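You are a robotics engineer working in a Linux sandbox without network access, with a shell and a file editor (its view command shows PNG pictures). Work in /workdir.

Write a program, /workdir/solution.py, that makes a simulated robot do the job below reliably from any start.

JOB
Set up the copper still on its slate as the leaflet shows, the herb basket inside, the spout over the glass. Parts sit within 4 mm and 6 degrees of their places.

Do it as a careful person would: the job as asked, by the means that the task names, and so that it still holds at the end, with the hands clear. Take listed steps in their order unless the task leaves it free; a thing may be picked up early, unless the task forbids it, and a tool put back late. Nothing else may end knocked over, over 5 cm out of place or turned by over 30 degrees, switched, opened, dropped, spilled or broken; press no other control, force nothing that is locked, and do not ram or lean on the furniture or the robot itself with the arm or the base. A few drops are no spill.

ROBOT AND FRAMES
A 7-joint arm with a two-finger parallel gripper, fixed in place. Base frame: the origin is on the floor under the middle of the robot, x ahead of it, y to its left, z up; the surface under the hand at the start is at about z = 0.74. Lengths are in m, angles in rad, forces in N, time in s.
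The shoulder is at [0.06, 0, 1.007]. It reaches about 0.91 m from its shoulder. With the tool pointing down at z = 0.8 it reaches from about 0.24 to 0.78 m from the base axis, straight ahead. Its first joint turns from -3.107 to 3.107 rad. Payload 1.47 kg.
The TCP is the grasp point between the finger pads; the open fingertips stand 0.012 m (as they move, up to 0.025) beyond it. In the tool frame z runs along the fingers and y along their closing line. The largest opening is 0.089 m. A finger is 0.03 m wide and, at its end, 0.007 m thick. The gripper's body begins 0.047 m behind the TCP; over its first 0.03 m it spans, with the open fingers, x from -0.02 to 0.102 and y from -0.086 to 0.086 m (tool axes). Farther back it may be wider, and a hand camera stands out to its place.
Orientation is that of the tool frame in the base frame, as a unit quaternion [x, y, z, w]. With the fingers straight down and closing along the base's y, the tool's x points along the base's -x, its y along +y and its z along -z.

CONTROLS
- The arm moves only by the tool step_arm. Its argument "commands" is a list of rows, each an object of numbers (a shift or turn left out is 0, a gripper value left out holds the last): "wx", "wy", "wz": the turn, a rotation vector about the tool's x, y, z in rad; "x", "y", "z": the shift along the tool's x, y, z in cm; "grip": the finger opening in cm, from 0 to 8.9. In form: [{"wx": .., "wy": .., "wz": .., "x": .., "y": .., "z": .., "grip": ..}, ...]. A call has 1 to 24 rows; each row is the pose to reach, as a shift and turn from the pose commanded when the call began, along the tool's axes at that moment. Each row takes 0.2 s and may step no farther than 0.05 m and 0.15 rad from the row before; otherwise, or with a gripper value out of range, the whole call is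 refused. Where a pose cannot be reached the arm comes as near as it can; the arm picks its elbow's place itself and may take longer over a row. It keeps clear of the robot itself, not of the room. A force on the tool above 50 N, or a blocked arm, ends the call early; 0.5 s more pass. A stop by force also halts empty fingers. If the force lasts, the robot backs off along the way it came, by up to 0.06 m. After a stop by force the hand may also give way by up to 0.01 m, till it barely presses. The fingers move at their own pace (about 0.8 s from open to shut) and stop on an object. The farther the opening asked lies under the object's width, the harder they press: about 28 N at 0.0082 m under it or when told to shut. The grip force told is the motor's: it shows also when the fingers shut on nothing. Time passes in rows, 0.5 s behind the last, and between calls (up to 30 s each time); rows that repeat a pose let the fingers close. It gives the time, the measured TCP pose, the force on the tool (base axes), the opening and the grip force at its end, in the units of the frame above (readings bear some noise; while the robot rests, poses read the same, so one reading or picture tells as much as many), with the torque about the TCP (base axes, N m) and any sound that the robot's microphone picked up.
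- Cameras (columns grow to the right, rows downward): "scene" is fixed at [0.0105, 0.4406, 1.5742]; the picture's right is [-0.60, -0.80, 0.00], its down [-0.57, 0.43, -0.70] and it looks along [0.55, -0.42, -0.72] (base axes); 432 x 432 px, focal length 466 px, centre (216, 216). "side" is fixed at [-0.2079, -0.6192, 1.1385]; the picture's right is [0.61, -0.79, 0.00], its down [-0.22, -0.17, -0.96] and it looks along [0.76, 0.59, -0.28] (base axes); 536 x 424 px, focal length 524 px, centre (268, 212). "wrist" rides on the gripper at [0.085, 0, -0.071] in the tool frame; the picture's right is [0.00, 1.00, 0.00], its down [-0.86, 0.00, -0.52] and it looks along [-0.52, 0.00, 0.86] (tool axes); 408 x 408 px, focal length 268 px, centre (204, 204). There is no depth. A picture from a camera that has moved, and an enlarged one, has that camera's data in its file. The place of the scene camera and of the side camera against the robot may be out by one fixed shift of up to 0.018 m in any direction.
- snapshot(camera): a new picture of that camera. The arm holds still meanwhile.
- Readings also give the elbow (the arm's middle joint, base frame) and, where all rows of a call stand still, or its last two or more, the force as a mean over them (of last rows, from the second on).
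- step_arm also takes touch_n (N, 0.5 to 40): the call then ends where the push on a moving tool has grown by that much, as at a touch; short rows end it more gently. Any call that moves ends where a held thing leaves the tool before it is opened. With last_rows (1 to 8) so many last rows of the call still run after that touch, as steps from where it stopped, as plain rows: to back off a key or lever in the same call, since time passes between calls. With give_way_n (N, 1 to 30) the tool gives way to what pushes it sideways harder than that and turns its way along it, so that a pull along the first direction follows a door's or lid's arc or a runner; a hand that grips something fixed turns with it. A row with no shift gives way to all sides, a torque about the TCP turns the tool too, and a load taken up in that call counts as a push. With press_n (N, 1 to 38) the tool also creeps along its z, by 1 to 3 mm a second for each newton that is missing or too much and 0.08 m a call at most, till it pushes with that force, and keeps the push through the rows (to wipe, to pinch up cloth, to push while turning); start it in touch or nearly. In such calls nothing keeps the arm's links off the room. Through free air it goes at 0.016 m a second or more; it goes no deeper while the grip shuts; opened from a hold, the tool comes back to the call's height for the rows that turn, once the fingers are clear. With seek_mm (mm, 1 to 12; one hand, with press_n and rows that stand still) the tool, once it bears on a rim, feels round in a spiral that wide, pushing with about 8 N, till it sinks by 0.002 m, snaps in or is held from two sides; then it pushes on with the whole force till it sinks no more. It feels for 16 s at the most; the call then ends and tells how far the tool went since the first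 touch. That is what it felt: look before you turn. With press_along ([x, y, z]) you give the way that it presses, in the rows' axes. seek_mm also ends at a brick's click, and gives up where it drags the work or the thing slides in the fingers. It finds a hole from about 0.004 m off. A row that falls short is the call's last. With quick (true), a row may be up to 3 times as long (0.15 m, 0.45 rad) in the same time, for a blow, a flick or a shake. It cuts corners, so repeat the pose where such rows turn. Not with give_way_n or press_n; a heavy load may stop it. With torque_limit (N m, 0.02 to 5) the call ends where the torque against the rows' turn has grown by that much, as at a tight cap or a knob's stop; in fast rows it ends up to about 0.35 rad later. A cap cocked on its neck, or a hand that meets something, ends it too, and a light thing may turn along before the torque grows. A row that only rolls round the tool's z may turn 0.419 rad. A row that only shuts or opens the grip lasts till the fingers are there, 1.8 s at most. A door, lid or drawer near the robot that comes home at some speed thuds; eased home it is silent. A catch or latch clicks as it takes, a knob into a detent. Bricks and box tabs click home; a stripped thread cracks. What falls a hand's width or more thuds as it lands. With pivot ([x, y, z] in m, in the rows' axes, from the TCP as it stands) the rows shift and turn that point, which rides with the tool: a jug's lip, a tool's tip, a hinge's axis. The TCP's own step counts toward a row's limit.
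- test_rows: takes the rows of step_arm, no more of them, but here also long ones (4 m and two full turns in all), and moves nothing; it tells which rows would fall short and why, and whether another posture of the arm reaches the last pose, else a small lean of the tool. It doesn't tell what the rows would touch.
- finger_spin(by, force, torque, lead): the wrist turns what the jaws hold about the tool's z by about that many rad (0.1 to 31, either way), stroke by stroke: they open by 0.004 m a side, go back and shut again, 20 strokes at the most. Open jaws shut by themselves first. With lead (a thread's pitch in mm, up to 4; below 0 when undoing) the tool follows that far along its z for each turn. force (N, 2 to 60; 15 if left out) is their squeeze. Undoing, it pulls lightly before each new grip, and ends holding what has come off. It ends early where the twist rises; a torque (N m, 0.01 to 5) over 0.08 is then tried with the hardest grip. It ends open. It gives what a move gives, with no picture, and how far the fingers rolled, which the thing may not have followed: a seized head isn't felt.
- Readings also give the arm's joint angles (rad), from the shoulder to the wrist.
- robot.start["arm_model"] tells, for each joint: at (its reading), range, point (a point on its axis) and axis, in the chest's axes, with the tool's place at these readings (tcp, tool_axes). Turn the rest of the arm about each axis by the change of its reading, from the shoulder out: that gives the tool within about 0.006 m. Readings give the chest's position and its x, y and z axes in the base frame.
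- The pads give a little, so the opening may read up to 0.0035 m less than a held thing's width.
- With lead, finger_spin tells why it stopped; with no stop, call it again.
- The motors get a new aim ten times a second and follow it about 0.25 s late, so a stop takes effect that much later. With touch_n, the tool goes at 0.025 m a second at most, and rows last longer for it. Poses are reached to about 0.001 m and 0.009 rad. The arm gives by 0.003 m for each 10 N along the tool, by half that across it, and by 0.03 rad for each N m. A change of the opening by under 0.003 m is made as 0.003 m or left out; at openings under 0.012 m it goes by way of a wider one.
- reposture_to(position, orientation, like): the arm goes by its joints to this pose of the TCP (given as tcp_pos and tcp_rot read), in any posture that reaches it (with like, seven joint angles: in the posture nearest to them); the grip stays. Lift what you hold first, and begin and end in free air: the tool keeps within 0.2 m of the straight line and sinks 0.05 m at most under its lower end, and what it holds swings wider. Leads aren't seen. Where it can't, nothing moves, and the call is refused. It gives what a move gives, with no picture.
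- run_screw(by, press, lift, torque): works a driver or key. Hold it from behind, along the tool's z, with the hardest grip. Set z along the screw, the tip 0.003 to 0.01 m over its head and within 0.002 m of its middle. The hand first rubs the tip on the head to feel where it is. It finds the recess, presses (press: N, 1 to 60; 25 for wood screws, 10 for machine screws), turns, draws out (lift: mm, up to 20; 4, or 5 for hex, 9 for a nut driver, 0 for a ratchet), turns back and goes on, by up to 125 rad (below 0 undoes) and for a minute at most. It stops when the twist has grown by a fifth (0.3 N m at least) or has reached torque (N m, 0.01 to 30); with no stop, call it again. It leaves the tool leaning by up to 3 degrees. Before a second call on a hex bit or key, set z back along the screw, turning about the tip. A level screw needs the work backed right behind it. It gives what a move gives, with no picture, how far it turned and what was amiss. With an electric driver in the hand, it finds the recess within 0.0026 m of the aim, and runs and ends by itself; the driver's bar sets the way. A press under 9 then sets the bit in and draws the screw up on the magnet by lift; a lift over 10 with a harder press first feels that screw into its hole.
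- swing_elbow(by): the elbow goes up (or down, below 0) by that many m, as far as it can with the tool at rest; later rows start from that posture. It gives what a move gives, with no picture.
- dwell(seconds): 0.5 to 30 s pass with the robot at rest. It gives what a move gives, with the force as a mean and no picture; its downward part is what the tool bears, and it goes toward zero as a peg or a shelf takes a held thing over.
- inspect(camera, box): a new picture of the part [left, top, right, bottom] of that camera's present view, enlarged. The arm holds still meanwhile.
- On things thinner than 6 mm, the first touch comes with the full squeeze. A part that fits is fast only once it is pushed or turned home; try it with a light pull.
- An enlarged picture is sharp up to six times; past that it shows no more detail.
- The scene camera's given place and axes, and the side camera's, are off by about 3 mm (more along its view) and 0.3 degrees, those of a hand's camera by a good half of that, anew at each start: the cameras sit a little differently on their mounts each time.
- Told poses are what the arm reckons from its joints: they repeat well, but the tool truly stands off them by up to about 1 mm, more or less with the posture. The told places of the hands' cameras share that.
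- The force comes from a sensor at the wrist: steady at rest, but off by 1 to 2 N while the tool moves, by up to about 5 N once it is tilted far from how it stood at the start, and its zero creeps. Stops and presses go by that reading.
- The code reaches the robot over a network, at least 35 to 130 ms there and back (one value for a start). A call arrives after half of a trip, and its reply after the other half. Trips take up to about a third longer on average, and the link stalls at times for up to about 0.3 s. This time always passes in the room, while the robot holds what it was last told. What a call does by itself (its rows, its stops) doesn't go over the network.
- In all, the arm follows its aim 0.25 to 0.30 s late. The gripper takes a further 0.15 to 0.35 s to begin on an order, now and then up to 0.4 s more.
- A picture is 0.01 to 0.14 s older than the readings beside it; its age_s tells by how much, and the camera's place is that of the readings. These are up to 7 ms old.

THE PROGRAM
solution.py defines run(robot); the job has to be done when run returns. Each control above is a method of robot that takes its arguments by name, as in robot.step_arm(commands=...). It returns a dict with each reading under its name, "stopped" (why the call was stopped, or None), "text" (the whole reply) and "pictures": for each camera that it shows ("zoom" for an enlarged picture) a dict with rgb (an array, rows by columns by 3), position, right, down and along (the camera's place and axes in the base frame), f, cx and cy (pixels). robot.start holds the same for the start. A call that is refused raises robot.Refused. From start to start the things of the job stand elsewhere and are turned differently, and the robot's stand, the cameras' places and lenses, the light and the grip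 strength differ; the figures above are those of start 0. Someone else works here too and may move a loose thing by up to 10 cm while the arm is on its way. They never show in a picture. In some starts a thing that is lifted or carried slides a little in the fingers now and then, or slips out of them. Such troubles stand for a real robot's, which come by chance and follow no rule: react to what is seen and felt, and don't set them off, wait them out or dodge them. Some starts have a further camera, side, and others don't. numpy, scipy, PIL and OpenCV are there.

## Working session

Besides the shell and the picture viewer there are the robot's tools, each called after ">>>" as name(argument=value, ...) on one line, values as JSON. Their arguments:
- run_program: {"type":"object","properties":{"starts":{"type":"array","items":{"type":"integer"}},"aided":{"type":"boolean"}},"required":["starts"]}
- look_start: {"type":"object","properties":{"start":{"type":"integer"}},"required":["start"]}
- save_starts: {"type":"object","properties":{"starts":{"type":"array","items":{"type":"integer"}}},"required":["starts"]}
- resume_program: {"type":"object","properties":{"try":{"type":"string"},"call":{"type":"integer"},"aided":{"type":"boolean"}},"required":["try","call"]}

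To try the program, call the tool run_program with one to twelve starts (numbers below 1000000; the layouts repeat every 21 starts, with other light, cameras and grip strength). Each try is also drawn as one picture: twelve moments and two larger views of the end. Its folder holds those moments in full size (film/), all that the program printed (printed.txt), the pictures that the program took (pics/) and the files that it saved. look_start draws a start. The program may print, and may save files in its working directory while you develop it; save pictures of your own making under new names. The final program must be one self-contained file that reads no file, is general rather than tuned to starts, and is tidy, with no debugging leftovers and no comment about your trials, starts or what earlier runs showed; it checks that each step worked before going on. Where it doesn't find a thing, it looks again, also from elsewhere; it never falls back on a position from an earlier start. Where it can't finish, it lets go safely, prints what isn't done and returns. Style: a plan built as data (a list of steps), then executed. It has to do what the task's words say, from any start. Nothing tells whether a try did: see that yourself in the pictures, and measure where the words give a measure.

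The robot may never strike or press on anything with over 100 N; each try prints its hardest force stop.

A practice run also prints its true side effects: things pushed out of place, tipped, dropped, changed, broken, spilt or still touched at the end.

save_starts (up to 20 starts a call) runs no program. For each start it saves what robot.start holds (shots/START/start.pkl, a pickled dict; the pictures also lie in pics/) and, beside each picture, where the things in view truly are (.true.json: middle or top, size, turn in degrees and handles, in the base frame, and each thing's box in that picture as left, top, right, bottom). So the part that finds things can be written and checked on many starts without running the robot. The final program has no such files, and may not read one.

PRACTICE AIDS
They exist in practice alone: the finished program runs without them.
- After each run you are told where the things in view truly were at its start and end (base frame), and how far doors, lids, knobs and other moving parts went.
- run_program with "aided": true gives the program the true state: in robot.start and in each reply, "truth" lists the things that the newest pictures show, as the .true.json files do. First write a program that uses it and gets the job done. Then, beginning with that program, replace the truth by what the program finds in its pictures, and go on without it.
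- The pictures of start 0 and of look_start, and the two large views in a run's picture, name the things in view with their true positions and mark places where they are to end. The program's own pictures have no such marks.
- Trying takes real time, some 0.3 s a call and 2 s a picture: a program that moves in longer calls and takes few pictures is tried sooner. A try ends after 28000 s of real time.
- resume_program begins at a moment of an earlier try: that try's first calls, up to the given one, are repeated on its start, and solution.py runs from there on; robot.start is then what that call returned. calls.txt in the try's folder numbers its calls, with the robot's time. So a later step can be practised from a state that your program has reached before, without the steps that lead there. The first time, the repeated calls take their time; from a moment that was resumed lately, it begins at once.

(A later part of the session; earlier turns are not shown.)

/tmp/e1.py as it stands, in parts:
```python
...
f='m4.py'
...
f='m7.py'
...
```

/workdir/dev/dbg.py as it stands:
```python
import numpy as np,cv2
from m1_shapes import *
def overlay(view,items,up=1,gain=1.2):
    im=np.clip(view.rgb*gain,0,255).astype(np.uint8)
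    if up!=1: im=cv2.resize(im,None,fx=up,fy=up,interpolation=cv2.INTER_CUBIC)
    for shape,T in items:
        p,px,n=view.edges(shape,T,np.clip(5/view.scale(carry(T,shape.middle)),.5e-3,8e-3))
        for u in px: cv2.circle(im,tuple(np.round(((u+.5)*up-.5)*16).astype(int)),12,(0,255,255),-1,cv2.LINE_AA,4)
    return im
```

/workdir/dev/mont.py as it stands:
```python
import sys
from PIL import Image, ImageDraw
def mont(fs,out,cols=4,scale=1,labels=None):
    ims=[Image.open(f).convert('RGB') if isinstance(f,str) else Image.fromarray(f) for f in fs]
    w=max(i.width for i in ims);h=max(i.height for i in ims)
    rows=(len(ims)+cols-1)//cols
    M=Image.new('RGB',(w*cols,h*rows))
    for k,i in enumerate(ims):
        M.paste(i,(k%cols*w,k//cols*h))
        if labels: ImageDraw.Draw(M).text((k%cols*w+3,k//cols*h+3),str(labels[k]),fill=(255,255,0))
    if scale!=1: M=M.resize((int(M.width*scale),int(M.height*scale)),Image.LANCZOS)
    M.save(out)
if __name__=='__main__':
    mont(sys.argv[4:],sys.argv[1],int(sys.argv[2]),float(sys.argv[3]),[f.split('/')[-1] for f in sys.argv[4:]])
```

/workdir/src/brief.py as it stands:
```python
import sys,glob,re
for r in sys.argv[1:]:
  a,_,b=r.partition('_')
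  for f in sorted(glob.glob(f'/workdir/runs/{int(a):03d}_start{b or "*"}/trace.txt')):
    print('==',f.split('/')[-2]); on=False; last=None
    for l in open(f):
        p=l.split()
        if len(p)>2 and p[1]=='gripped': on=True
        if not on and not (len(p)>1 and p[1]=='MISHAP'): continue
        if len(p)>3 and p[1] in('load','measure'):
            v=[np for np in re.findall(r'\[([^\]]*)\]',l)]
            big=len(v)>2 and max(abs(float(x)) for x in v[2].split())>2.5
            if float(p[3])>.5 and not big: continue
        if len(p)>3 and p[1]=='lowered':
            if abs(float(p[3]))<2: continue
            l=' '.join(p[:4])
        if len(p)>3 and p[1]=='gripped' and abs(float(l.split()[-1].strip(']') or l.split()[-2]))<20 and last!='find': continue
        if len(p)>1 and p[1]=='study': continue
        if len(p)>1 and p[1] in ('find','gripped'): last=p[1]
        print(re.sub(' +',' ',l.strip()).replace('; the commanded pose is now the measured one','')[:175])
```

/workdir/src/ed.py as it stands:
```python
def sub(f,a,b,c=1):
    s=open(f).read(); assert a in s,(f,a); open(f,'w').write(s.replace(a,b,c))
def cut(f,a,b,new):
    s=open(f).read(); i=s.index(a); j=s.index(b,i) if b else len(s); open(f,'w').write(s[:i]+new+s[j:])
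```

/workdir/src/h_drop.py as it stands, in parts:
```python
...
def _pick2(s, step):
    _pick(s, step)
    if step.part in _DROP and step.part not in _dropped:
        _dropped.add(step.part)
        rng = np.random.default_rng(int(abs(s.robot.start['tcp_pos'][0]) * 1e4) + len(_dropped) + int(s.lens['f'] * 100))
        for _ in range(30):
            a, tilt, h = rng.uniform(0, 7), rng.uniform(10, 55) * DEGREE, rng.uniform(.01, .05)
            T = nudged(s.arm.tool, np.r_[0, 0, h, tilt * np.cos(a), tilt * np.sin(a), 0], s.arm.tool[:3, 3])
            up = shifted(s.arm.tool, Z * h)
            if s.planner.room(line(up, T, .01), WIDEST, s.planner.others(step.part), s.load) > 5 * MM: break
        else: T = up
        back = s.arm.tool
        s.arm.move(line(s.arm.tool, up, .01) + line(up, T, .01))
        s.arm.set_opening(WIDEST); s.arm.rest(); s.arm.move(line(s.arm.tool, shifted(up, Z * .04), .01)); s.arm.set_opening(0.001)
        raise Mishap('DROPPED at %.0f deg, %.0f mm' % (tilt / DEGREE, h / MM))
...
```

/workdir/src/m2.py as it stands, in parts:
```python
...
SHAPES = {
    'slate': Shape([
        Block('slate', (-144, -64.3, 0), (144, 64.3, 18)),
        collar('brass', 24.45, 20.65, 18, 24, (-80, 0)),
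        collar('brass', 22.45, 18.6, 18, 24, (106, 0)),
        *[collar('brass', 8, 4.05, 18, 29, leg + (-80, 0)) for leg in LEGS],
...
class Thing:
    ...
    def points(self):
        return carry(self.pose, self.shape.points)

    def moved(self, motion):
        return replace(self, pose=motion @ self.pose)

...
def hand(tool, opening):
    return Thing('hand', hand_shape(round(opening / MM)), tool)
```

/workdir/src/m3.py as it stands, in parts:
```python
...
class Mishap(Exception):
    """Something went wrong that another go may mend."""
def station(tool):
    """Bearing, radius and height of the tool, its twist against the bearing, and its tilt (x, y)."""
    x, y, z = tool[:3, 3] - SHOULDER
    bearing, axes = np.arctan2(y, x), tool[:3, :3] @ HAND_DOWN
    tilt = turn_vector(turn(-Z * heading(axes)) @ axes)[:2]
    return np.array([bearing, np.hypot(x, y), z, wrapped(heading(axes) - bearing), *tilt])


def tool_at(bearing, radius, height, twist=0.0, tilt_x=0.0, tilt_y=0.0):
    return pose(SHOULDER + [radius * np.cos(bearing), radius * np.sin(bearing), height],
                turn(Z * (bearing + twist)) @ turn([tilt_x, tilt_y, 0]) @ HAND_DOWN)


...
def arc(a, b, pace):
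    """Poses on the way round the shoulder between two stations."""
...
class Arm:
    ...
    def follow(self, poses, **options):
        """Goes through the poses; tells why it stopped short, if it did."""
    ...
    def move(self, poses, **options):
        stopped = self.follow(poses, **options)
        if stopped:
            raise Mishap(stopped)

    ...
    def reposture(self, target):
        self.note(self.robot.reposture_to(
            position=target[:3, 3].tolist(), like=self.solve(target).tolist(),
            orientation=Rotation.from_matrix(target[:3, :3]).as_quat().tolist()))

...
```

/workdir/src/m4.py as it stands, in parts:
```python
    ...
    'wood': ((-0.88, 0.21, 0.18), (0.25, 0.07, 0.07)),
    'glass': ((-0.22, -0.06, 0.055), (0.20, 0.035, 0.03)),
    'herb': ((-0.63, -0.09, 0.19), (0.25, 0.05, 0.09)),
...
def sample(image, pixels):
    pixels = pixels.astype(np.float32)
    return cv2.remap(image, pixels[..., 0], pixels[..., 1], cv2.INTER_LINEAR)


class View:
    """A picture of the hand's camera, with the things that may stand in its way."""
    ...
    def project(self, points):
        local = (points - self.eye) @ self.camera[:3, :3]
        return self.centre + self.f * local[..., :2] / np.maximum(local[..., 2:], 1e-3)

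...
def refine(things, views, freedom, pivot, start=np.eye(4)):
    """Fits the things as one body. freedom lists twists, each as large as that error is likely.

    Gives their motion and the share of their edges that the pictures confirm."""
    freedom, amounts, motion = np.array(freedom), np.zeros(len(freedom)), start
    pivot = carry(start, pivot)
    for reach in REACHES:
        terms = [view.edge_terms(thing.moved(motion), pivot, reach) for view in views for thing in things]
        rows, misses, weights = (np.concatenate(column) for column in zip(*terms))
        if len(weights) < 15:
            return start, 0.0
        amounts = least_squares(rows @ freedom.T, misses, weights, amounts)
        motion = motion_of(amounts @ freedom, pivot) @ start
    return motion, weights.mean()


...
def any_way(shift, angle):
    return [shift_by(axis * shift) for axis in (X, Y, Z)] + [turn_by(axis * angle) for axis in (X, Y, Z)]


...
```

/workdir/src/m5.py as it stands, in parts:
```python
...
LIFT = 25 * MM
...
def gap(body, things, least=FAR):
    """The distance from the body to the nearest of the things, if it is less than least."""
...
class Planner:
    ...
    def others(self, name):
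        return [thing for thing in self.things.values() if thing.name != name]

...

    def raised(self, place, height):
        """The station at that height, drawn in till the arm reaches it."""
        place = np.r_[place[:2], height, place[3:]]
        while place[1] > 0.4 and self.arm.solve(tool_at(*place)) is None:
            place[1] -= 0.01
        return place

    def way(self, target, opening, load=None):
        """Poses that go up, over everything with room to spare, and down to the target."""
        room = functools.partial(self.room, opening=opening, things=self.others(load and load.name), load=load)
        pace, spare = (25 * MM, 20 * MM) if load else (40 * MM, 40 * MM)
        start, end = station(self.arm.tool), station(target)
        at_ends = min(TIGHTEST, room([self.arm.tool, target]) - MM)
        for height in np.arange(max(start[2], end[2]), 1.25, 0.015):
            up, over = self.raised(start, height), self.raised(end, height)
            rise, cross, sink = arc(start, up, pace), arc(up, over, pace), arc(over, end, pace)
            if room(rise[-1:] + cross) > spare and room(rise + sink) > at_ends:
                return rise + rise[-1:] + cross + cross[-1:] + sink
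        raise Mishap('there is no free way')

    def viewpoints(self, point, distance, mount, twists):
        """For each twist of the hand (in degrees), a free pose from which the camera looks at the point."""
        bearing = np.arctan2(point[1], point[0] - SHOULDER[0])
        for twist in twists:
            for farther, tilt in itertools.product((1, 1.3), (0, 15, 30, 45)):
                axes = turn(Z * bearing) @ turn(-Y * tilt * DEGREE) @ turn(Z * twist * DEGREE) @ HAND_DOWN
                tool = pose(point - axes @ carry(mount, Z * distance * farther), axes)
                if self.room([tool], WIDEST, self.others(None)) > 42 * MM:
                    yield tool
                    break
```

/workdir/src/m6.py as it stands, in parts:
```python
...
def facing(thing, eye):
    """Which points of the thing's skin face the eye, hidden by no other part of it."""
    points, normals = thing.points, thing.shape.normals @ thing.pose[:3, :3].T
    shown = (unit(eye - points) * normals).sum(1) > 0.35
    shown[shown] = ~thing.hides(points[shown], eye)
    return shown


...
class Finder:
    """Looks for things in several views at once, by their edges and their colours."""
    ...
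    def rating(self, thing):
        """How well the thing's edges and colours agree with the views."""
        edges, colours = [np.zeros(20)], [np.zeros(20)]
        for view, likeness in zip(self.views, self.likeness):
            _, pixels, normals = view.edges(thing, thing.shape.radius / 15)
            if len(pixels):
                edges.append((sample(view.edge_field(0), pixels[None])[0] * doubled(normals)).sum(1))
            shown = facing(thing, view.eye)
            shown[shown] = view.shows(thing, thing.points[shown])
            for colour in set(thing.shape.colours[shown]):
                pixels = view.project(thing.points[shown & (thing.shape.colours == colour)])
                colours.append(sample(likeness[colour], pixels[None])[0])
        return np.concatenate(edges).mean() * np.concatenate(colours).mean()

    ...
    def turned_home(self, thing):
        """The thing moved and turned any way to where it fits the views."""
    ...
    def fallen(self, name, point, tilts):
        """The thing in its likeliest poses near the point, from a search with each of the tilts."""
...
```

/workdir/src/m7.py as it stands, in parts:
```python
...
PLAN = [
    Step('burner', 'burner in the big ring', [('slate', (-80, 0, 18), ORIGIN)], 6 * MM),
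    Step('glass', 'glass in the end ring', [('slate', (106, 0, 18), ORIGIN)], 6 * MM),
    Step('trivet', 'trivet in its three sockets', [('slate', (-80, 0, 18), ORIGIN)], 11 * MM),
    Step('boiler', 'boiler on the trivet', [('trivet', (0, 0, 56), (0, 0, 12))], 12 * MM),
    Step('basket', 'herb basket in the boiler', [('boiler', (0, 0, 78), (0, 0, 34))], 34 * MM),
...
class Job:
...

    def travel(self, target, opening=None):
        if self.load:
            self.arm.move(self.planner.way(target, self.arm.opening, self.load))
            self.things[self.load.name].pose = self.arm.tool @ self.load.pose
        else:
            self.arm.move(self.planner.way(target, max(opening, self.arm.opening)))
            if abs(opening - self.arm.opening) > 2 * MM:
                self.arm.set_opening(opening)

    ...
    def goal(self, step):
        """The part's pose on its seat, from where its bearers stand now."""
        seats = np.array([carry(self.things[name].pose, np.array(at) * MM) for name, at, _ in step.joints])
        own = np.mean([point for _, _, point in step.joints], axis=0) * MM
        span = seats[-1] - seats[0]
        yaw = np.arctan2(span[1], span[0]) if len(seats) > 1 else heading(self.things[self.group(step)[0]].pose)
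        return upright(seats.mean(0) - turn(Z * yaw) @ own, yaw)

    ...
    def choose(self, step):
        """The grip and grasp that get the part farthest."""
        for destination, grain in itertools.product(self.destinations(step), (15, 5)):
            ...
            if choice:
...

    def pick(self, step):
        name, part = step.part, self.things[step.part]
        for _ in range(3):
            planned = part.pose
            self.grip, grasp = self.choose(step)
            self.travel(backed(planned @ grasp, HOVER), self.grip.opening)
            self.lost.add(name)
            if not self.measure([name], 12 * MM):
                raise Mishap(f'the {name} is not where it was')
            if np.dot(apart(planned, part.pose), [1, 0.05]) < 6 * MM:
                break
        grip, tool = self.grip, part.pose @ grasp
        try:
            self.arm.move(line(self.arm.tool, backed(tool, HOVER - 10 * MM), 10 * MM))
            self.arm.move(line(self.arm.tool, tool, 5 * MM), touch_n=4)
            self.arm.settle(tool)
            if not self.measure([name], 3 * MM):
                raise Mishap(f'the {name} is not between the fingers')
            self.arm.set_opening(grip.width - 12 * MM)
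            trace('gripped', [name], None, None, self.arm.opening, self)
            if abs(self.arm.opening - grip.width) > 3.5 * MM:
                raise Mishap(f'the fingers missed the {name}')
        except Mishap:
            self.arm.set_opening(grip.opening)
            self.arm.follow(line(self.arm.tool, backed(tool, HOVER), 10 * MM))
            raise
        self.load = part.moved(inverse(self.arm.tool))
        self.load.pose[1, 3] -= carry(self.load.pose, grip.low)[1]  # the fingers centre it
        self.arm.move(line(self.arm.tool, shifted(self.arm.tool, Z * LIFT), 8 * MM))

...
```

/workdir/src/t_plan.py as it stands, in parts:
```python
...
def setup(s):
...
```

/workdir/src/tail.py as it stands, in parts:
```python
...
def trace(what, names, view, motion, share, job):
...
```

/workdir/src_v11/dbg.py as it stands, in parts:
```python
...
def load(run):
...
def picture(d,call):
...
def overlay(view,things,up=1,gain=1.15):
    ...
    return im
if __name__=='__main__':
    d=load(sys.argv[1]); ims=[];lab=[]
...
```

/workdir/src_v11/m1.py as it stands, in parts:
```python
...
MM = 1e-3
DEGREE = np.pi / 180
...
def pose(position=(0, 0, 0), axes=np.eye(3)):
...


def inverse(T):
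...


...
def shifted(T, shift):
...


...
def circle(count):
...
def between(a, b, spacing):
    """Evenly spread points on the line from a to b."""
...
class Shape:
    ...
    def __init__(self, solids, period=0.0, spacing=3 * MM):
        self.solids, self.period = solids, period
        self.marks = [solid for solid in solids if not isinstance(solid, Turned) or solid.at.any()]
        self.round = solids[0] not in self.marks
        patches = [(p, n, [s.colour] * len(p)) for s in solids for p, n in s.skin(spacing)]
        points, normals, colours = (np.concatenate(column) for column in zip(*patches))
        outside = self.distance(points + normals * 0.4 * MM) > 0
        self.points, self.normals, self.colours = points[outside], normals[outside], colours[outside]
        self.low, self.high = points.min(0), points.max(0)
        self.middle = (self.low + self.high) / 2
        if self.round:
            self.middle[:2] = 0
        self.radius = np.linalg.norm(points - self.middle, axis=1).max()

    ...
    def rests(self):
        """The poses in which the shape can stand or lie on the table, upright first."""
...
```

```bash
cd /workdir/src; python brief.py 13_11 | grep -v glass | tail -22; cat > /tmp/p6.py <<'E'
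import sys; sys.path.insert(0,'/workdir/src')
from dbg import *
d=load(sys.argv[1])
for k in range(int(sys.argv[2]),int(sys.argv[3])):
    n,kw,rep=d['log'][k]
    if 'tcp_pos' not in rep: continue
    T=pose(rep['tcp_pos'],Rotation.from_quat(rep['tcp_rot']).as_matrix())
    print(k,n,len(kw.get('commands',[])),station(T)/[DEGREE,1,1,DEGREE,DEGREE,DEGREE],np.array(rep['joint angles']),'%.1f'%(rep['width']*1000),rep['wrist_force'],(rep.get('stopped') or '')[:60], rep['text'][:int(sys.argv[4])] if len(sys.argv)>4 else '')
E
python /tmp/p6.py 13_10 804 810 230
```

```text
703 seek basket 0.00 true [686. 308. 763.] 84 0.19 [664. 316.] 0.11 [708. 308.]
713 find basket 0.31 all [0.31 0.31 0.15 0.14 0.15 0.31 0.11 0.06] leans [84, 84, 98, 98, 94, 84, 166, 77] err [ 0.32 0.38 -0.34] yaw 0.0 tilt 84/84
725 gripped basket 12.00 station [ 23.54 0.68 0.77 55.71 0.13 -30.19]
784 MISHAP dome 0.00 DROPPED at 36 deg, 33 mm tcp [ 360.7 -201.7 919.8] w 0.0 true [0.307, -0.17, 0.776] 0
798 seek dome 0.00 true [ 307. -170. 776.] 0 0.73 [ 308. -172.] 0.23 [ 308. -128.]
808 find dome 0.47 all [0.47 0.13 0.13 0.13 0.14 0.13 0.21 0.08] leans [0, 121, 121, 124, 121, 121, 142, 125] err [ 0.14 -0.18 -0.22] yaw -0.0 tilt 0/0
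820 gripped dome 18.70 station [-34.5 0.3 0.82 2.93 -0.03 0.11]
860 MISHAP pot 0.00 DROPPED at 37 deg, 48 mm tcp [ 590.5 -187.9 929.5] w 0.0 true [0.665, -0.251, 0.769] 78
875 seek pot 0.00 true [ 665. -251. 769.] 78 0.66 [ 640. -232.] 0.26 [ 728. -212.]
885 find pot 0.41 all [0.27 0.41 0.26 0.05 0.08 0.1 0.09 0.25] leans [104, 78, 105, 111, 18, 162, 112, 103] err [0.03 0.66 0.79] yaw 16.5 tilt 78/78
896 measure pot 0.61 d [ 0.85 -0.4 0. ] r [27.26 -2.76 5.87] err [ 2.7 5.47 -6.22] yaw 44.5 tilt 78.1/78
897 gripped pot 55.70 station [-21.35 0.64 0.78 15.41 0.05 -30.07]
900 load pot 0.58 d [-0.18 -0.17 -0.21] r [ 0.01 -0.24 0. ] err [ 2.53 4.86 -6.63] yaw 44.5 tilt 78.4/78
900 MISHAP pot 0.00 there is no free way tcp [ 655.7 -232.5 807.6] w 55.7 true [0.665, -0.25, 0.793] 78
903 load pot 0.56 d [-0.02 0. 0.02] r [ 0.02 0. -0.05] err [ 2.44 4.9 -6.65] yaw 44.6 tilt 78.4/78
903 MISHAP pot 0.00 there is no free way tcp [ 655.6 -232.5 807.6] w 55.7 true [0.665, -0.25, 0.793] 78
906 load pot 0.57 d [ 1.42 -0.03 1.37] r [0.04 2.22 0.05] err [ 4.46 4.71 -5.22] yaw 44.6 tilt 76.2/78
906 MISHAP pot 0.00 there is no free way tcp [ 655.6 -232.5 807.6] w 55.7 true [0.665, -0.25, 0.793] 78
909 load pot 0.58 d [-0.1 0.04 -0.24] r [ 0.02 -0.22 -0.04] err [ 4.35 4.72 -5.25] yaw 44.7 tilt 76.4/78
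909 MISHAP pot 0.00 there is no free way tcp [ 655.7 -232.5 807.6] w 55.7 true [0.665, -0.25, 0.793] 78
912 load pot 0.56 d [0.09 0.02 0.05] r [ 0. 0.1 -0.01] err [ 4.36 4.69 -5.16] yaw 44.7 tilt 76.3/78
912 MISHAP pot 0.00 there is no free way tcp [ 655.6 -232.5 807.6] w 55.7 true [0.665, -0.25, 0.793] 78
804 step_arm 10 [-19.94   0.36   1.1    0.    -0.11 -30.85] [-1.34 -1.1   0.58  2.48  0.85  1.25 -0.68] 88.8 [0.2, 0.8, 0.3]  time: 1704.5
tcp_pos: [0.3971, -0.1223, 1.0999]
tcp_rot: [0.95, -0.167, 0.262, 0.047]
wrist_force: [0.2, 0.8, 0.3]
mean force: [0.27, 1.17, 0.19]
moment: [-0.05, 0.12, -0.07]
width: 0.0888
gripper_force: 0.1
joint angles: [-1.344,
805 dwell 0 [-19.98   0.36   1.1    0.04  -0.11 -30.85] [-1.34 -1.1   0.58  2.48  0.85  1.25 -0.68] 88.8 [0.4, 0.6, 0.2]  time: 1705.6
tcp_pos: [0.397, -0.1225, 1.0998]
tcp_rot: [0.95, -0.167, 0.262, 0.047]
wrist_force: [0.4, 0.6, 0.2]
mean force: [0.28, 0.73, 0.4]
moment: [-0.04, 0.16, -0.06]
width: 0.0888
gripper_force: 0.1
joint angles: [-1.344, -
807 step_arm 24 [-40.1    0.66   1.1  -87.19  19.82   3.94] [-3.06 -0.89  1.57  1.22  1.16  1.53  1.03] 88.8 [-0.3, 0.6, 0.0]  time: 1711.6
tcp_pos: [0.5626, -0.4232, 1.0992]
tcp_rot: [-0.437, 0.882, -0.139, 0.107]
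wrist_force: [-0.3, 0.6, 0.0]
moment: [-0.04, 0.0, -0.02]
width: 0.0888
gripper_force: 0.1
joint angles: [-3.061, -0.89, 1.569, 1.222, 1.161, 
808 dwell 0 [-40.09   0.66   1.1  -87.2   19.82   3.94] [-3.06 -0.89  1.57  1.22  1.16  1.53  1.03] 88.8 [0.0, 0.7, 0.1]  time: 1712.7
tcp_pos: [0.5625, -0.423, 1.0994]
tcp_rot: [-0.437, 0.882, -0.139, 0.107]
wrist_force: [0.0, 0.7, 0.1]
mean force: [-0.04, 0.68, 0.17]
moment: [-0.06, 0.06, -0.03]
width: 0.0888
gripper_force: 0.1
joint angles: [-3.06
809 step_arm 17 [-40.31   0.65   1.1  -84.16  19.17   2.54] [-3.06 -0.88  1.57  1.22  1.14  1.54  0.98] 88.8 [0.0, 0.7, 0.2]  time: 1714.0
tcp_pos: [0.5577, -0.4223, 1.1006]
tcp_rot: [-0.459, 0.872, -0.137, 0.097]
wrist_force: [0.0, 0.7, 0.2]
moment: [-0.06, 0.07, -0.04]
width: 0.0888
gripper_force: 0.1
joint angles: [-3.058, -0.883, 1.566, 1.223, 1.141,
```

View /workdir/runs/013_start11/film.png

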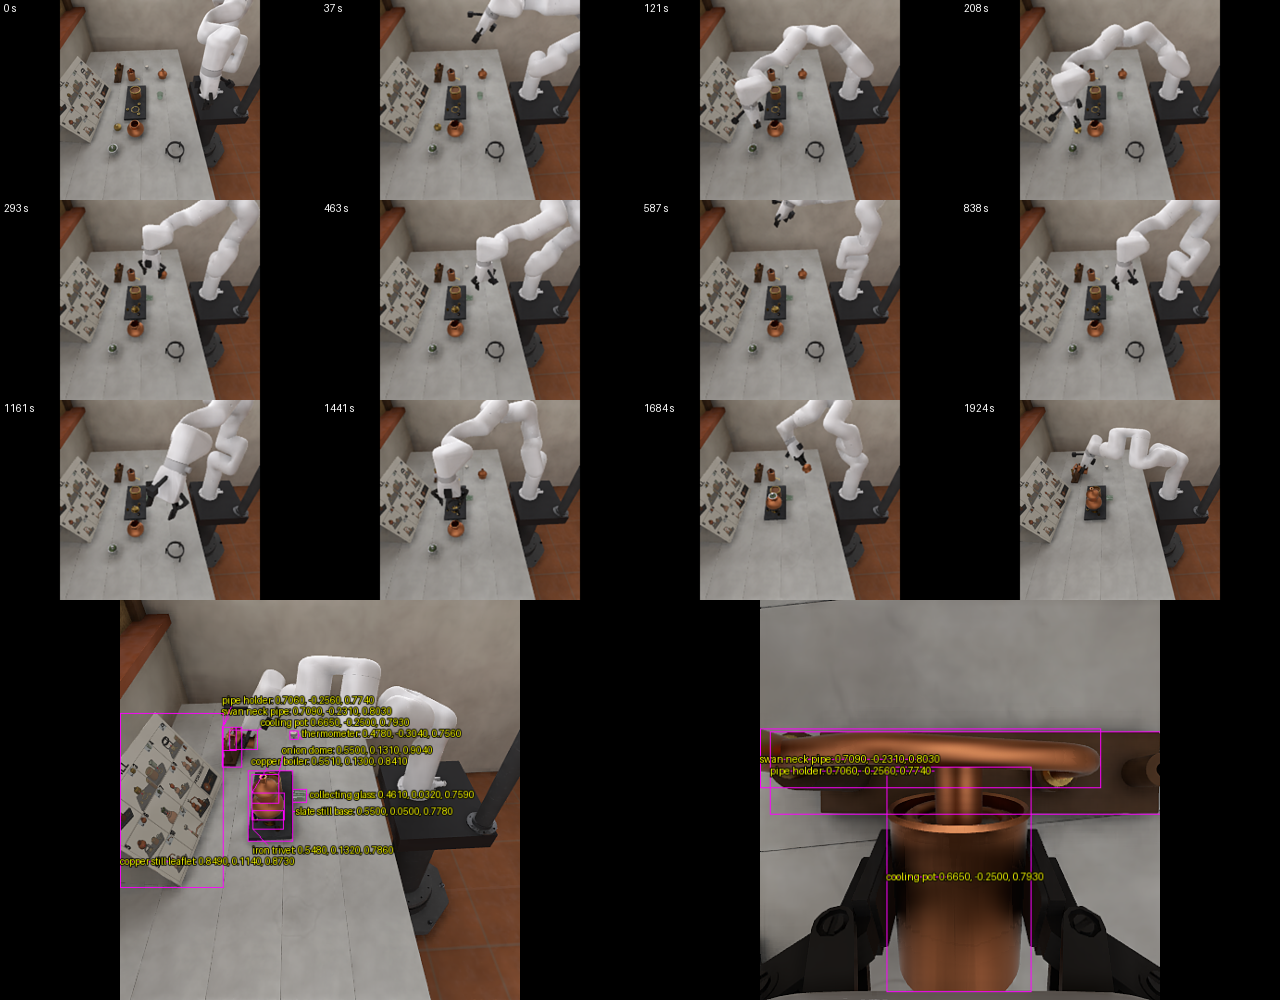

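```bash
cd /workdir/src; cat > /tmp/p7.py <<'E'
import sys; sys.path.insert(0,'/workdir/src')
from dbg import *
for r in sys.argv[1:]:
    d=load(r); J=np.array([rep['joint angles'] for n,kw,rep in d['log'][3:] if 'joint angles' in rep])
    print(r,'J3 by tenth',np.array([a[abs(a).argmax()] for a in np.array_split(J[:,2],12)]),'J6min %.2f'%J[:,5].min(),'max',abs(J).max(0))
E
python /tmp/p7.py 10_0 10_1 10_3 11_4 11_6 12_2 12_9 13_10 13_11
cat >> dbg.py <<'E'
def study_of(d,call,what='study'):
    t=[t for t in d['trace'] if t['call']==call and t['what']==what][0]
    things=[Thing(k,SHAPES[k],T.copy()) for k,T in t['poses'].items()]
    return t,[View(picture(d,c),cam,[hand(tool,op),*things]) for c,cam,tool,op in t['views']]
E
python - <<'E'
s=open('/workdir/src/dbg.py').read(); i=s.index("if __name__"); j=s.index("def study_of"); open('/workdir/src/dbg.py','w').write(s[:i]+s[j:]+s[i:j])
E
cat > /tmp/p8.py <<'E'
import sys; sys.path.insert(0,'/workdir/src')
from dbg import *
ims=[]
for r,c in (('13_10',159),('13_10',169),('13_11',159)):
    d=load(r); t,views=study_of(d,c); f=Finder(views,t['tone']); n=t['names'][0]
    th=[f.turned_home(g) for g in f.fallen(n,t['point'],SHAPES[n].rests())]
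    print([('%.2f %.2f'%(f.rating(x),refine([x],views,any_way(MM,DEGREE),x.middle)[1])) for x in th])
    if c==159: ims+=[overlay(v,th[:1]) for v in views]
mont(ims,'/workdir/pics/m.png',3,.8,['']*6)
E
python /tmp/p8.py
```

```text
10_0 J3 by tenth [ 0.78  0.44  0.35  0.31  0.29  0.23 -0.26  0.37  0.43  0.15  0.16  0.15] J6min 0.56 max [0.89 0.94 0.78 2.78 0.56 1.6  2.36]
10_1 J3 by tenth [0.79 0.5  1.09 1.09 0.99 0.75 0.76 0.67 1.28 1.33 1.31 2.54] J6min -0.14 max [2.11 1.44 2.54 2.79 0.81 1.73 1.94]
10_3 J3 by tenth [ 0.79  0.6   0.42  0.54  0.53  0.2   0.2  -0.24  0.18  0.35  0.48  0.43] J6min 0.14 max [0.81 1.11 0.79 2.88 0.57 1.59 1.79]
11_4 J3 by tenth [ 0.97  0.97  0.64  0.6   0.78  0.76 -0.49 -0.61 -0.61  0.21 -0.3   0.29] J6min 0.54 max [0.85 1.15 0.97 2.75 0.59 1.6  2.51]
11_6 J3 by tenth [0.79 0.74 0.8  0.8  0.55 0.88 0.84 0.69 0.66 0.61 0.51 0.59] J6min 0.53 max [1.06 1.01 0.88 2.6  0.58 1.62 1.78]
12_2 J3 by tenth [0.77 1.2  1.36 0.79 0.71 0.75 0.64 0.8  0.67 0.65 0.7  0.66] J6min 0.44 max [1.02 1.09 1.36 2.95 0.77 1.61 2.23]
12_9 J3 by tenth [0.8  0.83 0.52 0.57 0.55 0.69 0.81 0.52 0.45 0.28 0.23 0.21] J6min 0.55 max [0.83 1.   0.83 2.73 0.56 1.59 1.79]
13_10 J3 by tenth [ 0.78 -0.38  1.19  1.59  1.5   1.48  1.63  2.32  1.86  2.62  2.6   1.57] J6min -0.60 max [3.06 1.96 2.62 2.8  2.25 2.37 2.98]
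13_11 J3 by tenth [ 0.79  1.16  1.46  1.48 -0.69 -0.68  1.01  0.73  1.97  2.65  2.02  1.96] J6min 0.33 max [3.03 1.36 2.65 2.97 1.78 2.01 2.72]
['0.11 0.40', '0.04 0.17', '0.02 0.17', '0.03 0.14', '0.03 0.16', '0.03 0.18', '0.02 0.17', '0.06 0.26']
['0.04 0.22', '0.02 0.17', '0.04 0.19', '0.04 0.18', '0.04 0.22', '0.04 0.22', '0.03 0.17', '0.03 0.20']
['0.12 0.43', '0.03 0.22', '0.03 0.21', '0.03 0.20', '0.03 0.20', '0.05 0.23', '0.04 0.22', '0.05 0.27']
```

View /workdir/pics/m.png

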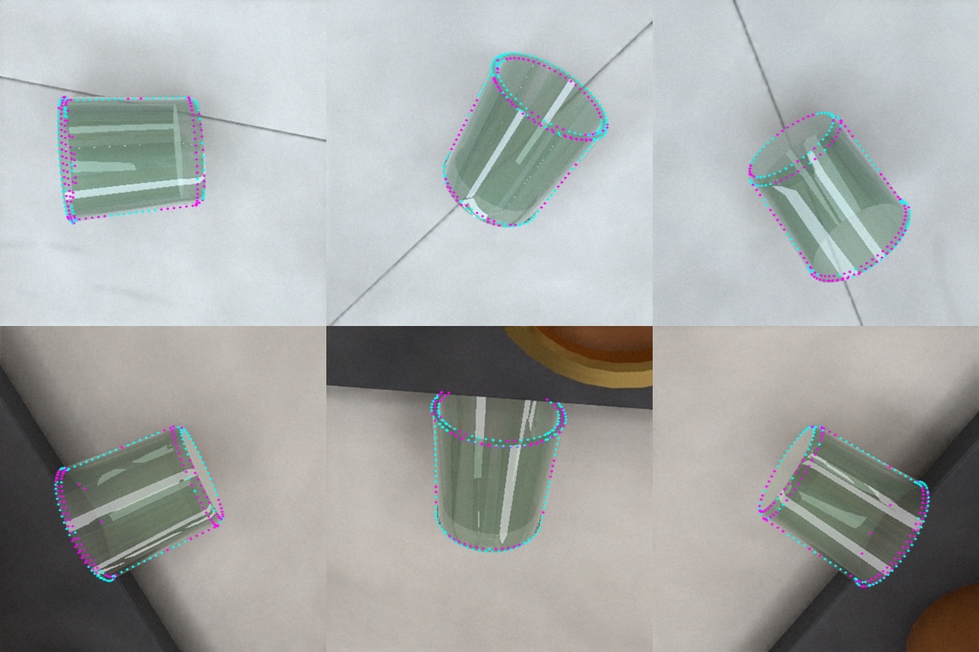

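```bash
cd /workdir/src; cat > /tmp/p8.py <<'E'
import sys; sys.path.insert(0,'/workdir/src')
from dbg import *
for r,c in (('13_10',159),('13_11',159)):
    d=load(r); t,views=study_of(d,c); f=Finder(views,t['tone']); n=t['names'][0]
    th=f.turned_home(f.fallen(n,t['point'],SHAPES[n].rests())[0])
    for v,l in zip(views,f.likeness):
        px=v.project(th.points[facing(th,v.eye)]); a=sample(v.tone,px[None])[0]-t['tone']
        a=np.c_[a.mean(1),a[:,0]-a[:,1],a[:,1]-a[:,2]]
        print(np.round(np.median(a,0),3).tolist(),np.round(a.std(0),3).tolist(),'%.2f'%sample(l['glass'],px[None]).mean())
E
python /tmp/p8.py; grep -h "find      glass" ../runs/01[0-2]_*/trace.txt | cut -c1-70
```

```text
[-0.2630000114440918, -0.11900000274181366, 0.08900000154972076] [0.11800000071525574, 0.028999999165534973, 0.028999999165534973] 0.36
[-0.2630000114440918, -0.10400000214576721, 0.07999999821186066] [0.10599999874830246, 0.027000000700354576, 0.02800000086426735] 0.48
[-0.22200000286102295, -0.0989999994635582, 0.07100000232458115] [0.14300000667572021, 0.027000000700354576, 0.029999999329447746] 0.49
[-0.367000013589859, -0.08799999952316284, 0.05700000002980232] [0.1889999955892563, 0.029999999329447746, 0.035999998450279236] 0.41
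[-0.3319999873638153, -0.09700000286102295, 0.06700000166893005] [0.19499999284744263, 0.03400000184774399, 0.04600000008940697] 0.43
[-0.4059999883174896, -0.08399999886751175, 0.05900000035762787] [0.20200000703334808, 0.032999999821186066, 0.03799999877810478] 0.36
 45 find      glass        0.31 all [0.31 0.03 0.02] err [-0.08 -0.83 
 45 find      glass        0.29 all [0.29 0.04 0.03] err [0.42 2.26 0.
 45 find      glass        0.29 all [0.29 0.03 0.02] err [0.5  0.36 0.
 45 find      glass        0.33 all [0.33 0.04 0.04] err [-0.07  0.23 
 45 find      glass        0.30 all [0.3  0.03 0.03] err [ 1.15 -0.02 
 45 find      glass        0.30 all [0.3  0.03 0.02] err [-0.6 -1.6  0
 45 find      glass        0.29 all [0.29 0.02 0.01] err [-1.23 -0.89 
 45 find      glass        0.33 all [0.33 0.04 0.03] err [-0.87  0.61 
 45 find      glass        0.32 all [0.32 0.03 0.02] err [-0.3  -0.51 
 45 find      glass        0.29 all [0.29 0.03 0.02] err [-1.08 -0.02 
 45 find      glass        0.29 all [0.29 0.03 0.03] leans [0, 0, 0] e
 45 find      glass        0.31 all [0.31 0.03 0.02] leans [0, 0, 0] e
 45 find      glass        0.31 all [0.31 0.03 0.02] leans [0, 0, 0] e
```

```bash
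cd /workdir/src; cat > /tmp/e1.py <<'E'
import sys; sys.path.insert(0,'/workdir/src')
from ed import *
sub('m4.py',"'glass': ((-0.22, -0.06, 0.055), (0.20, 0.035, 0.03)),","'glass': ((-0.26, -0.08, 0.062), (0.22, 0.04, 0.032)),")
sub('m1.py',"        self.round = solids[0] not in self.marks\n","        self.round = solids[0] not in self.marks\n        self.clarity = 0.75 if solids[0].colour == 'glass' else 1.0  # how much of its edges can show\n")
sub('m4.py',"    return motion, weights.mean()\n","    return motion, weights.mean() / things[0].shape.clarity\n")
sub('m6.py',"np.concatenate(edges).mean() * np.concatenate(colours).mean()","np.concatenate(edges).mean() * np.concatenate(colours).mean() / thing.shape.clarity")
f='m5.py'
sub(f,"    def raised(self",'''    def way_out(self, load):
        """The shift that frees a load just taken: straight up, unless something hangs over it."""
        def room(aside):
            path = np.r_[between(np.zeros(3), aside + Z * LIFT, 8 * MM), between(Z * LIFT, Z * 0.1, 10 * MM) + aside]
            tools = [shifted(self.arm.tool, shift) for shift in path]
            return min(gap(body, self.others(load.name), 5 * MM)
                       for tool in tools for body in (load.moved(tool), hand(tool, self.arm.opening)))

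        straight = room(np.zeros(3))
        if straight > -2 * MM:
            return Z * LIFT
        return Z * LIFT + max([np.zeros(3), *circle(8) * 50 * MM], key=room)

    def raised(self''')
cut(f,"        for height in np.arange(max(start[2]","    def viewpoints",'''        tight = []
        for height in np.arange(max(start[2], end[2]), 1.25, 0.015):
            up, over = self.raised(start, height), self.raised(end, height)
            rise, cross, sink = arc(start, up, pace), arc(up, over, pace), arc(over, end, pace)
            if room(rise[-1:] + cross) > spare:
                tight.append(rise + rise[-1:] + cross + cross[-1:] + sink)
                if room(rise + sink) > at_ends:
                    return tight[-1]
        if not tight:
            raise Mishap('there is no free way')
        return tight[0]

''')
f='m7.py'
sub(f,"shifted(self.arm.tool, Z * LIFT), 8 * MM))","shifted(self.arm.tool, self.planner.way_out(self.load)), 8 * MM))")
sub(f,"""        else:
            self.arm.move(self.planner.way(target, max(""","""        else:
            self.unwind()
            self.arm.move(self.planner.way(target, max(""")
sub(f,"    def travel(self",'''    def unwind(self):
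        """Brings an elbow that has wandered sideways back up, in free air."""
        if abs(self.arm.joints[2]) > 1.2:
            bearing, radius = station(self.arm.tool)[:2]
            high = tool_at(bearing, np.clip(radius, 0.42, 0.55), 1.15)
            trace('unwind', ['slate'], None, self.arm.joints, 0, self)
            self.arm.follow(self.planner.way(high, self.arm.opening))
            self.arm.reposture(high)

    def travel(self''')
sub('h_drop.py',"rng.uniform(10, 55) * DEGREE, rng.uniform(.01, .05)","rng.uniform(35, 65) * DEGREE, rng.uniform(.0, .03)")
sub('brief.py',"        if len(p)>1 and p[1]=='study': continue\n","""        if len(p)>1 and p[1] in('study','seek','unwind'): continue
        if len(p)>1 and p[1]=='find': l=re.sub(r'all \\[.*?\\] leans \\[.*?\\]','',l)
        k=' '.join(p[1:3]+p[4:8]) if len(p)>1 and p[1]=='MISHAP' else ' '.join(p[1:3]); seen[k]=seen.get(k,0)+1
        if seen[k]>4: continue
""")
sub('brief.py',"on=False;","on=False; seen={};")
E
python /tmp/e1.py && python build.py h_drop.py && python - <<'E'
import sys; sys.path.insert(0,'/workdir/src')
from t_plan import *
for s in (0,2):
  job=setup(s)
  for step in PLAN:
    p=job.things[step.part]; job.grip,g=job.choose(step); job.arm.tool=p.pose@g; job.arm.opening=job.grip.width; t=time.time()
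    print(step.part,job.planner.way_out(p.moved(inverse(job.arm.tool)))*1000,'%.1f'%(time.time()-t),end='; '); p.pose=job.goal(step)
E
```

```text
1751 lines
burner [ 0.  0. 25.] 0.0; glass [ 0.  0. 25.] 0.0; trivet [ 0.  0. 25.] 0.0; boiler [ 0.  0. 25.] 0.0; basket [ 0.  0. 25.] 0.0; dome [ 0.  0. 25.] 0.0; pot [ 0.  0. 25.] 0.0; pipe [ 0.  0. 25.] 0.0; thermometer [ 0.  0. 25.] 0.0; burner [ 0.  0. 25.] 0.0; glass [ 0.  0. 25.] 0.0; trivet [ 0.  0. 25.] 0.0; boiler [ 0.  0. 25.] 0.0; basket [ 0.  0. 25.] 0.0; dome [ 0.  0. 25.] 0.0; pot [ 0.  0. 25.] 0.0; pipe [ 0.  0. 25.] 0.0; thermometer [ 0.  0. 25.] 0.0; 
```

>>> run_program(starts=[12,13], aided=true)

```text
start 12: the program ran to its end; ended at 1002 s after 503 calls; force stops 0; side effects: none; picture: runs/014_start12/film.png
truly, at the start (base frame, m): spirit burner middle [0.715, 0.094, 0.759], turned 58.0 degrees; collecting glass middle [0.569, -0.391, 0.762], turned 127.0 degrees; iron trivet middle [0.453, 0.495, 0.768], turned -171.0 degrees; copper boiler middle [0.539, 0.314, 0.779], turned -115.0 degrees; herb basket middle [0.666, 0.305, 0.767], turned 69.0 degrees; onion dome middle [0.698, -0.341, 0.776], turned -90.0 degrees; cooling pot middle [0.552, -0.25, 0.787], turned 96.0 degrees; swan neck pipe middle [0.704, -0.114, 0.803], turned -88.0 degrees; thermometer middle [0.568, -0.136, 0.756], turned -178.0 degrees; slate still base middle [0.55, 0.05, 0.778], turned -90.0 degrees; pipe holder middle [0.705, -0.139, 0.774], turned -88.0 degrees
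truly, at the end (base frame, m): spirit burner middle [0.55, 0.131, 0.777], turned 18.0 degrees; collecting glass middle [0.55, -0.056, 0.78], turned 48.0 degrees; iron trivet middle [0.549, 0.128, 0.786], turned 150.0 degrees; copper boiler middle [0.551, 0.131, 0.841], turned 152.0 degrees; herb basket middle [0.551, 0.131, 0.873], turned 25.0 degrees; onion dome middle [0.81, -0.237, 0.767], turned -46.0 degrees; cooling pot middle [0.507, -0.221, 0.787], turned 93.0 degrees; swan neck pipe middle [0.704, -0.114, 0.803], turned -88.0 degrees; thermometer middle [0.568, -0.136, 0.756], turned -178.0 degrees; slate still base middle [0.55, 0.05, 0.778], turned -90.0 degrees
burner DROPPED at 55 deg, 18 mm
glass DROPPED at 48 deg, 18 mm
trivet DROPPED at 42 deg, 22 mm
boiler DROPPED at 51 deg, 22 mm
basket DROPPED at 56 deg, 20 mm
dome stopped in row 5: the held thing left the tool; the commande
dome there is no way to take the dome
dome there is no way to take the dome
dome there is no way to take the dome
dome there is no way to take the dome
dome there is no way to take the dome
Stopped: the dome would not go to its seat.
Not done: dome on the boiler.
Not done: cooling pot in its stand, spout over the glass.
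Not done: pipe in dome and pot.
Not done: thermometer in the pipe.
calls 504 cpu 318 sim 1002

start 13: the program ran to its end; ended at 922 s after 458 calls; force stops 0; side effects: hs trivet is still touched; picture: runs/014_start13/film.png
truly, at the start (base frame, m): spirit burner middle [0.695, 0.163, 0.759], turned -45.0 degrees; collecting glass middle [0.706, -0.005, 0.762], turned -132.0 degrees; iron trivet middle [0.454, 0.284, 0.768], turned -112.0 degrees; copper boiler middle [0.646, 0.292, 0.779], turned -81.0 degrees; herb basket middle [0.623, 0.419, 0.767], turned 97.0 degrees; onion dome middle [0.463, -0.232, 0.776], turned 15.0 degrees; cooling pot middle [0.388, -0.037, 0.787], turned -132.0 degrees; swan neck pipe middle [0.578, -0.244, 0.803], turned -72.0 degrees; thermometer middle [0.718, -0.179, 0.756], turned -81.0 degrees; pipe holder middle [0.586, -0.268, 0.774], turned -72.0 degrees; slate still base middle [0.55, 0.05, 0.778], turned -90.0 degrees
truly, at the end (base frame, m): spirit burner middle [0.55, 0.13, 0.777], turned -56.0 degrees; collecting glass middle [0.55, -0.056, 0.78], turned 114.0 degrees; iron trivet middle [0.281, 0.424, 0.824], turned -1.0 degrees; copper boiler middle [0.646, 0.292, 0.779], turned -81.0 degrees; herb basket middle [0.623, 0.419, 0.767], turned 97.0 degrees; onion dome middle [0.463, -0.232, 0.776], turned 15.0 degrees; cooling pot middle [0.388, -0.037, 0.787], turned -132.0 degrees; swan neck pipe middle [0.578, -0.244, 0.803], turned -72.0 degrees; thermometer middle [0.718, -0.179, 0.756], turned -81.0 degrees
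burner DROPPED at 56 deg, 22 mm
glass DROPPED at 45 deg, 14 mm
trivet DROPPED at 57 deg, 21 mm
trivet the arm fell short of its aim
Stopped: the trivet would not go to its seat.
The hand could not withdraw: the arm fell short of its aim.
Not done: trivet in its three sockets.
Not done: boiler on the trivet.
Not done: herb basket in the boiler.
Not done: dome on the boiler.
Not done: cooling pot in its stand, spout over the glass.
Not done: pipe in dome and pot.
Not done: thermometer in the pipe.
calls 459 cpu 263 sim 922
```

```bash
cd /workdir/src; python brief.py 14 | cut -c1-150; python /tmp/p6.py 14_13 424 440
```

```text
== 014_start12
63 MISHAP burner 0.00 DROPPED at 55 deg, 18 mm tcp [715.2 92.7 859.2] w 0.0 true [0.723, 0.093, 0.759] 0
87 find burner 0.39 err [ 0. -0.91 -0.43] yaw -0.0 tilt 0/0
102 gripped burner 39.90 station [ 7.95 0.67 0.78 51.8 0.06 0.1 ]
138 MISHAP glass 0.00 DROPPED at 48 deg, 18 mm tcp [ 567.3 -391.8 874.8] w 0.0 true [0.575, -0.378, 0.759] 85
162 find glass 0.22 err [ 0.16 -0.47 0.01] yaw -0.0 tilt 86/85
173 measure glass 0.46 d [0.32 0.76 0. ] r [0. 0. 0.24] err [1.3 1.12 0.39] yaw 0.0 tilt 85.9/85
174 gripped glass 41.30 station [-33.73 0.64 0.77 86.97 0.63 15.11]
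218 measure trivet 0.78 d [0.82 1.12 0. ] r [ 0. 0. -0.17] err [-2.6 4.3 0. ] yaw -0.4 tilt 0.0/0
225 measure trivet 0.74 d [0.25 0.13 0. ] r [0. 0. 0.01] err [-2.35 4.43 0. ] yaw -0.4 tilt 0.0/0
232 MISHAP trivet 0.00 DROPPED at 42 deg, 22 mm tcp [452.6 498.7 881.3] w 0.0 true [0.492, 0.478, 0.777] 67
257 find trivet 0.38 err [ 0.68 -0.71 -0.24] yaw -0.5 tilt 67/67
268 gripped trivet 84.70 station [50.76 0.65 0.78 82.04 0.13 29.52]
326 MISHAP boiler 0.00 DROPPED at 51 deg, 22 mm tcp [540.3 314.1 917.4] w 0.0 true [0.47, 0.373, 0.779] 0
353 find boiler 0.37 err [ 0.01 -0.02 -0.6 ] yaw 0.0 tilt 0/0
365 gripped boiler 50.00 station [42.23 0.55 0.83 2.8 -0.18 -0.42]
402 MISHAP basket 0.00 DROPPED at 56 deg, 20 mm tcp [666.5 305.2 891.4] w 0.0 true [0.602, 0.44, 0.767] 0
426 find basket 0.30 err [ 1.42 -0.58 -0.08] yaw 0.0 tilt 0/0
438 gripped basket 11.90 station [39. 0.7 0.81 3.56 -0.17 -0.43]
STOP 472 step_arm stopped in row 5: the held thing left the tool
472 MISHAP dome 0.00 stopped in row 5: the held thing left the tool tcp [ 701.9 -344.8 873.5] w 7.7 true [0.797, -0.249, 0.768] 123
497 find dome 0.34 err [-0.01 -1.35 -0.56] yaw -0.0 tilt 120/122
497 MISHAP dome 0.00 there is no way to take the dome tcp [ 756. -155.5 939.2] w 88.9 true [0.81, -0.237, 0.767] 122
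498 MISHAP dome 0.00 there is no way to take the dome tcp [ 756. -155.5 939.2] w 88.9 true [0.81, -0.237, 0.767] 122
499 MISHAP dome 0.00 there is no way to take the dome tcp [ 756. -155.5 939.2] w 88.9 true [0.81, -0.237, 0.767] 122
500 MISHAP dome 0.00 there is no way to take the dome tcp [ 756. -155.5 939.2] w 88.9 true [0.81, -0.237, 0.767] 122
== 014_start13
63 MISHAP burner 0.00 DROPPED at 56 deg, 22 mm tcp [695. 162.9 863.1] w 0.0 true [0.738, 0.169, 0.759] 0
87 find burner 0.32 err [ 0.8 -0.37 -0.28] yaw 0.0 tilt 0/0
102 gripped burner 39.60 station [13.9 0.7 0.78 35.38 -0.25 -0.26]
136 MISHAP glass 0.00 DROPPED at 45 deg, 14 mm tcp [706.7 -6.5 870.2] w 0.0 true [0.716, 0.013, 0.759] 85
160 find glass 0.23 err [ 0.17 -0.85 0.24] yaw -0.0 tilt 85/85
172 gripped glass 41.60 station [ 4.2 0.66 0.77 77.16 0.12 29.99]
218 measure trivet 0.77 d [0.29 0.12 0. ] r [0. 0. 0.07] err [-2.79 3.65 0. ] yaw 0.0 tilt 0.0/0
225 measure trivet 0.72 d [-0.08 0.02 0. ] r [0. 0. 0.01] err [-2.86 3.67 0. ] yaw 0.0 tilt 0.0/0
232 MISHAP trivet 0.00 DROPPED at 57 deg, 21 mm tcp [451.4 285.1 881.5] w 0.0 true [0.331, 0.35, 0.768] 180
258 find trivet 0.39 err [ 4.77 3.53 -0.67] yaw 24.6 tilt 180/180
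262 measure trivet 0.80 d [ 0.09 -0.42 0. ] r [0. 0. 0.01] err [4.86 3.1 0.11] yaw 24.6 tilt 179.9/180
269 measure trivet 0.81 d [ 0.24 -0.04 0. ] r [0. 0. 0.06] err [5.09 3.06 0.11] yaw 24.6 tilt 179.9/180
270 gripped trivet 85.30 station [ 52.07 0.45 0.77 -98.7 0.04 -59.82]
273 load trivet 0.83 d [0.49 0.29 0.27] r [-0.03 -0.5 -0.06] err [4.74 3.19 0.9 ] yaw 3.5 tilt 179.6/180
276 load trivet 0.80 d [0.17 0.13 0.01] r [ 0.11 -0.07 0.07] err [-0.64 5.27 -0.91] yaw -30.5 tilt 70.5/71
304 find trivet 0.30 err [ 0.08 5.72 -1.63] yaw -53.8 tilt 179/180
315 gripped trivet 85.30 station [ 64.18 0.42 0.77 62.16 0.28 -59.85]
318 load trivet 0.82 d [-0.43 0.12 0.33] r [ 0. 0.53 -0.46] err [-0.92 6.78 0.72] yaw -56.5 tilt 179.5/180
322 load trivet 0.80 d [-0.02 -0.02 0.03] r [-0.01 0.06 -0.05] err [-0.83 -3.67 -4.98] yaw 30.3 tilt 70.4/71
347 find trivet 0.33 err [ 0.28 0.45 -0.62] yaw 53.0 tilt 180/180
358 gripped trivet 85.30 station [ 69.75 0.44 0.76 51.73 0.09 -60.08]
390 find trivet 0.37 err [-4.74 0.59 -1.07] yaw 6.5 tilt 180/180
404 gripped trivet 85.30 station [ 67.65 0.43 0.76 -46.79 -0.4 -59.79]
456 MISHAP trivet 0.00 the arm fell short of its aim tcp [276.2 424.3 821.6] w 85.3 true [0.28, 0.425, 0.824] 113
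424 dwell 0 [ 30.02   0.55   1.1    0.22   0.05 -31.4 ] [ 0.61 -0.15 -0.08  2.04 -0.02  0.71  0.01] 88.8 [0.6, -0.2, -2.3]  
426 step_arm 10 [ 20.21   0.36   1.1   -0.39  -0.09 -30.82] [ 0.5  -0.84 -0.11  2.54 -0.15  0.91  0.12] 88.8 [0.3, -0.3, -2.0]  
427 dwell 0 [ 20.2    0.36   1.1   -0.38  -0.09 -30.82] [ 0.5  -0.84 -0.11  2.54 -0.15  0.91  0.12] 88.8 [0.3, -0.4, -2.0]  
429 step_arm 21 [  62.08    0.44    0.89 -115.56   -0.1    -0.05] [ 0.35  0.    0.73  2.26 -0.    0.88  2.02] 88.8 [-0.2, -0.5, -1.0]  
430 dwell 0 [  62.03    0.44    0.89 -115.52    0.05   -0.1 ] [ 0.35  0.    0.73  2.26 -0.    0.88  2.02] 88.8 [-0.2, -0.3, -0.4]  
432 step_arm 22 [66.37  0.5   0.89 -0.29 -0.22 -0.13] [ 0.34  0.25  0.86  2.05 -0.24  0.94  0.18] 88.8 [-0.1, -0.3, -0.5]  
433 dwell 0 [66.35  0.5   0.89 -0.34 -0.22 -0.13] [ 0.34  0.25  0.86  2.05 -0.24  0.94  0.18] 88.8 [0.0, -0.3, -0.7]  
435 step_arm 22 [ 70.53   0.44   0.89 115.66  -0.12  -0.11] [ 0.02 -0.01  1.21  2.27  0.02  0.88 -2.03] 88.8 [0.0, -0.5, -0.6]  
436 dwell 0 [ 70.53   0.44   0.89 115.54  -0.12  -0.11] [ 0.02 -0.01  1.21  2.27  0.02  0.88 -2.03] 88.8 [0.0, -0.3, -0.5]  
438 step_arm 24 [70.46  0.44  1.15  7.2   0.32  0.03] [-0.39 -0.48  1.2   1.59  0.46  1.73 -0.51] 88.8 [0.0, -0.5, -0.8]  
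439 step_arm 3 [70.47  0.44  1.15  0.15 -0.35  0.11] [-0.37 -0.48  1.2   1.59  0.44  1.72 -0.37] 88.8 [-0.1, -0.7, -0.8]  
```

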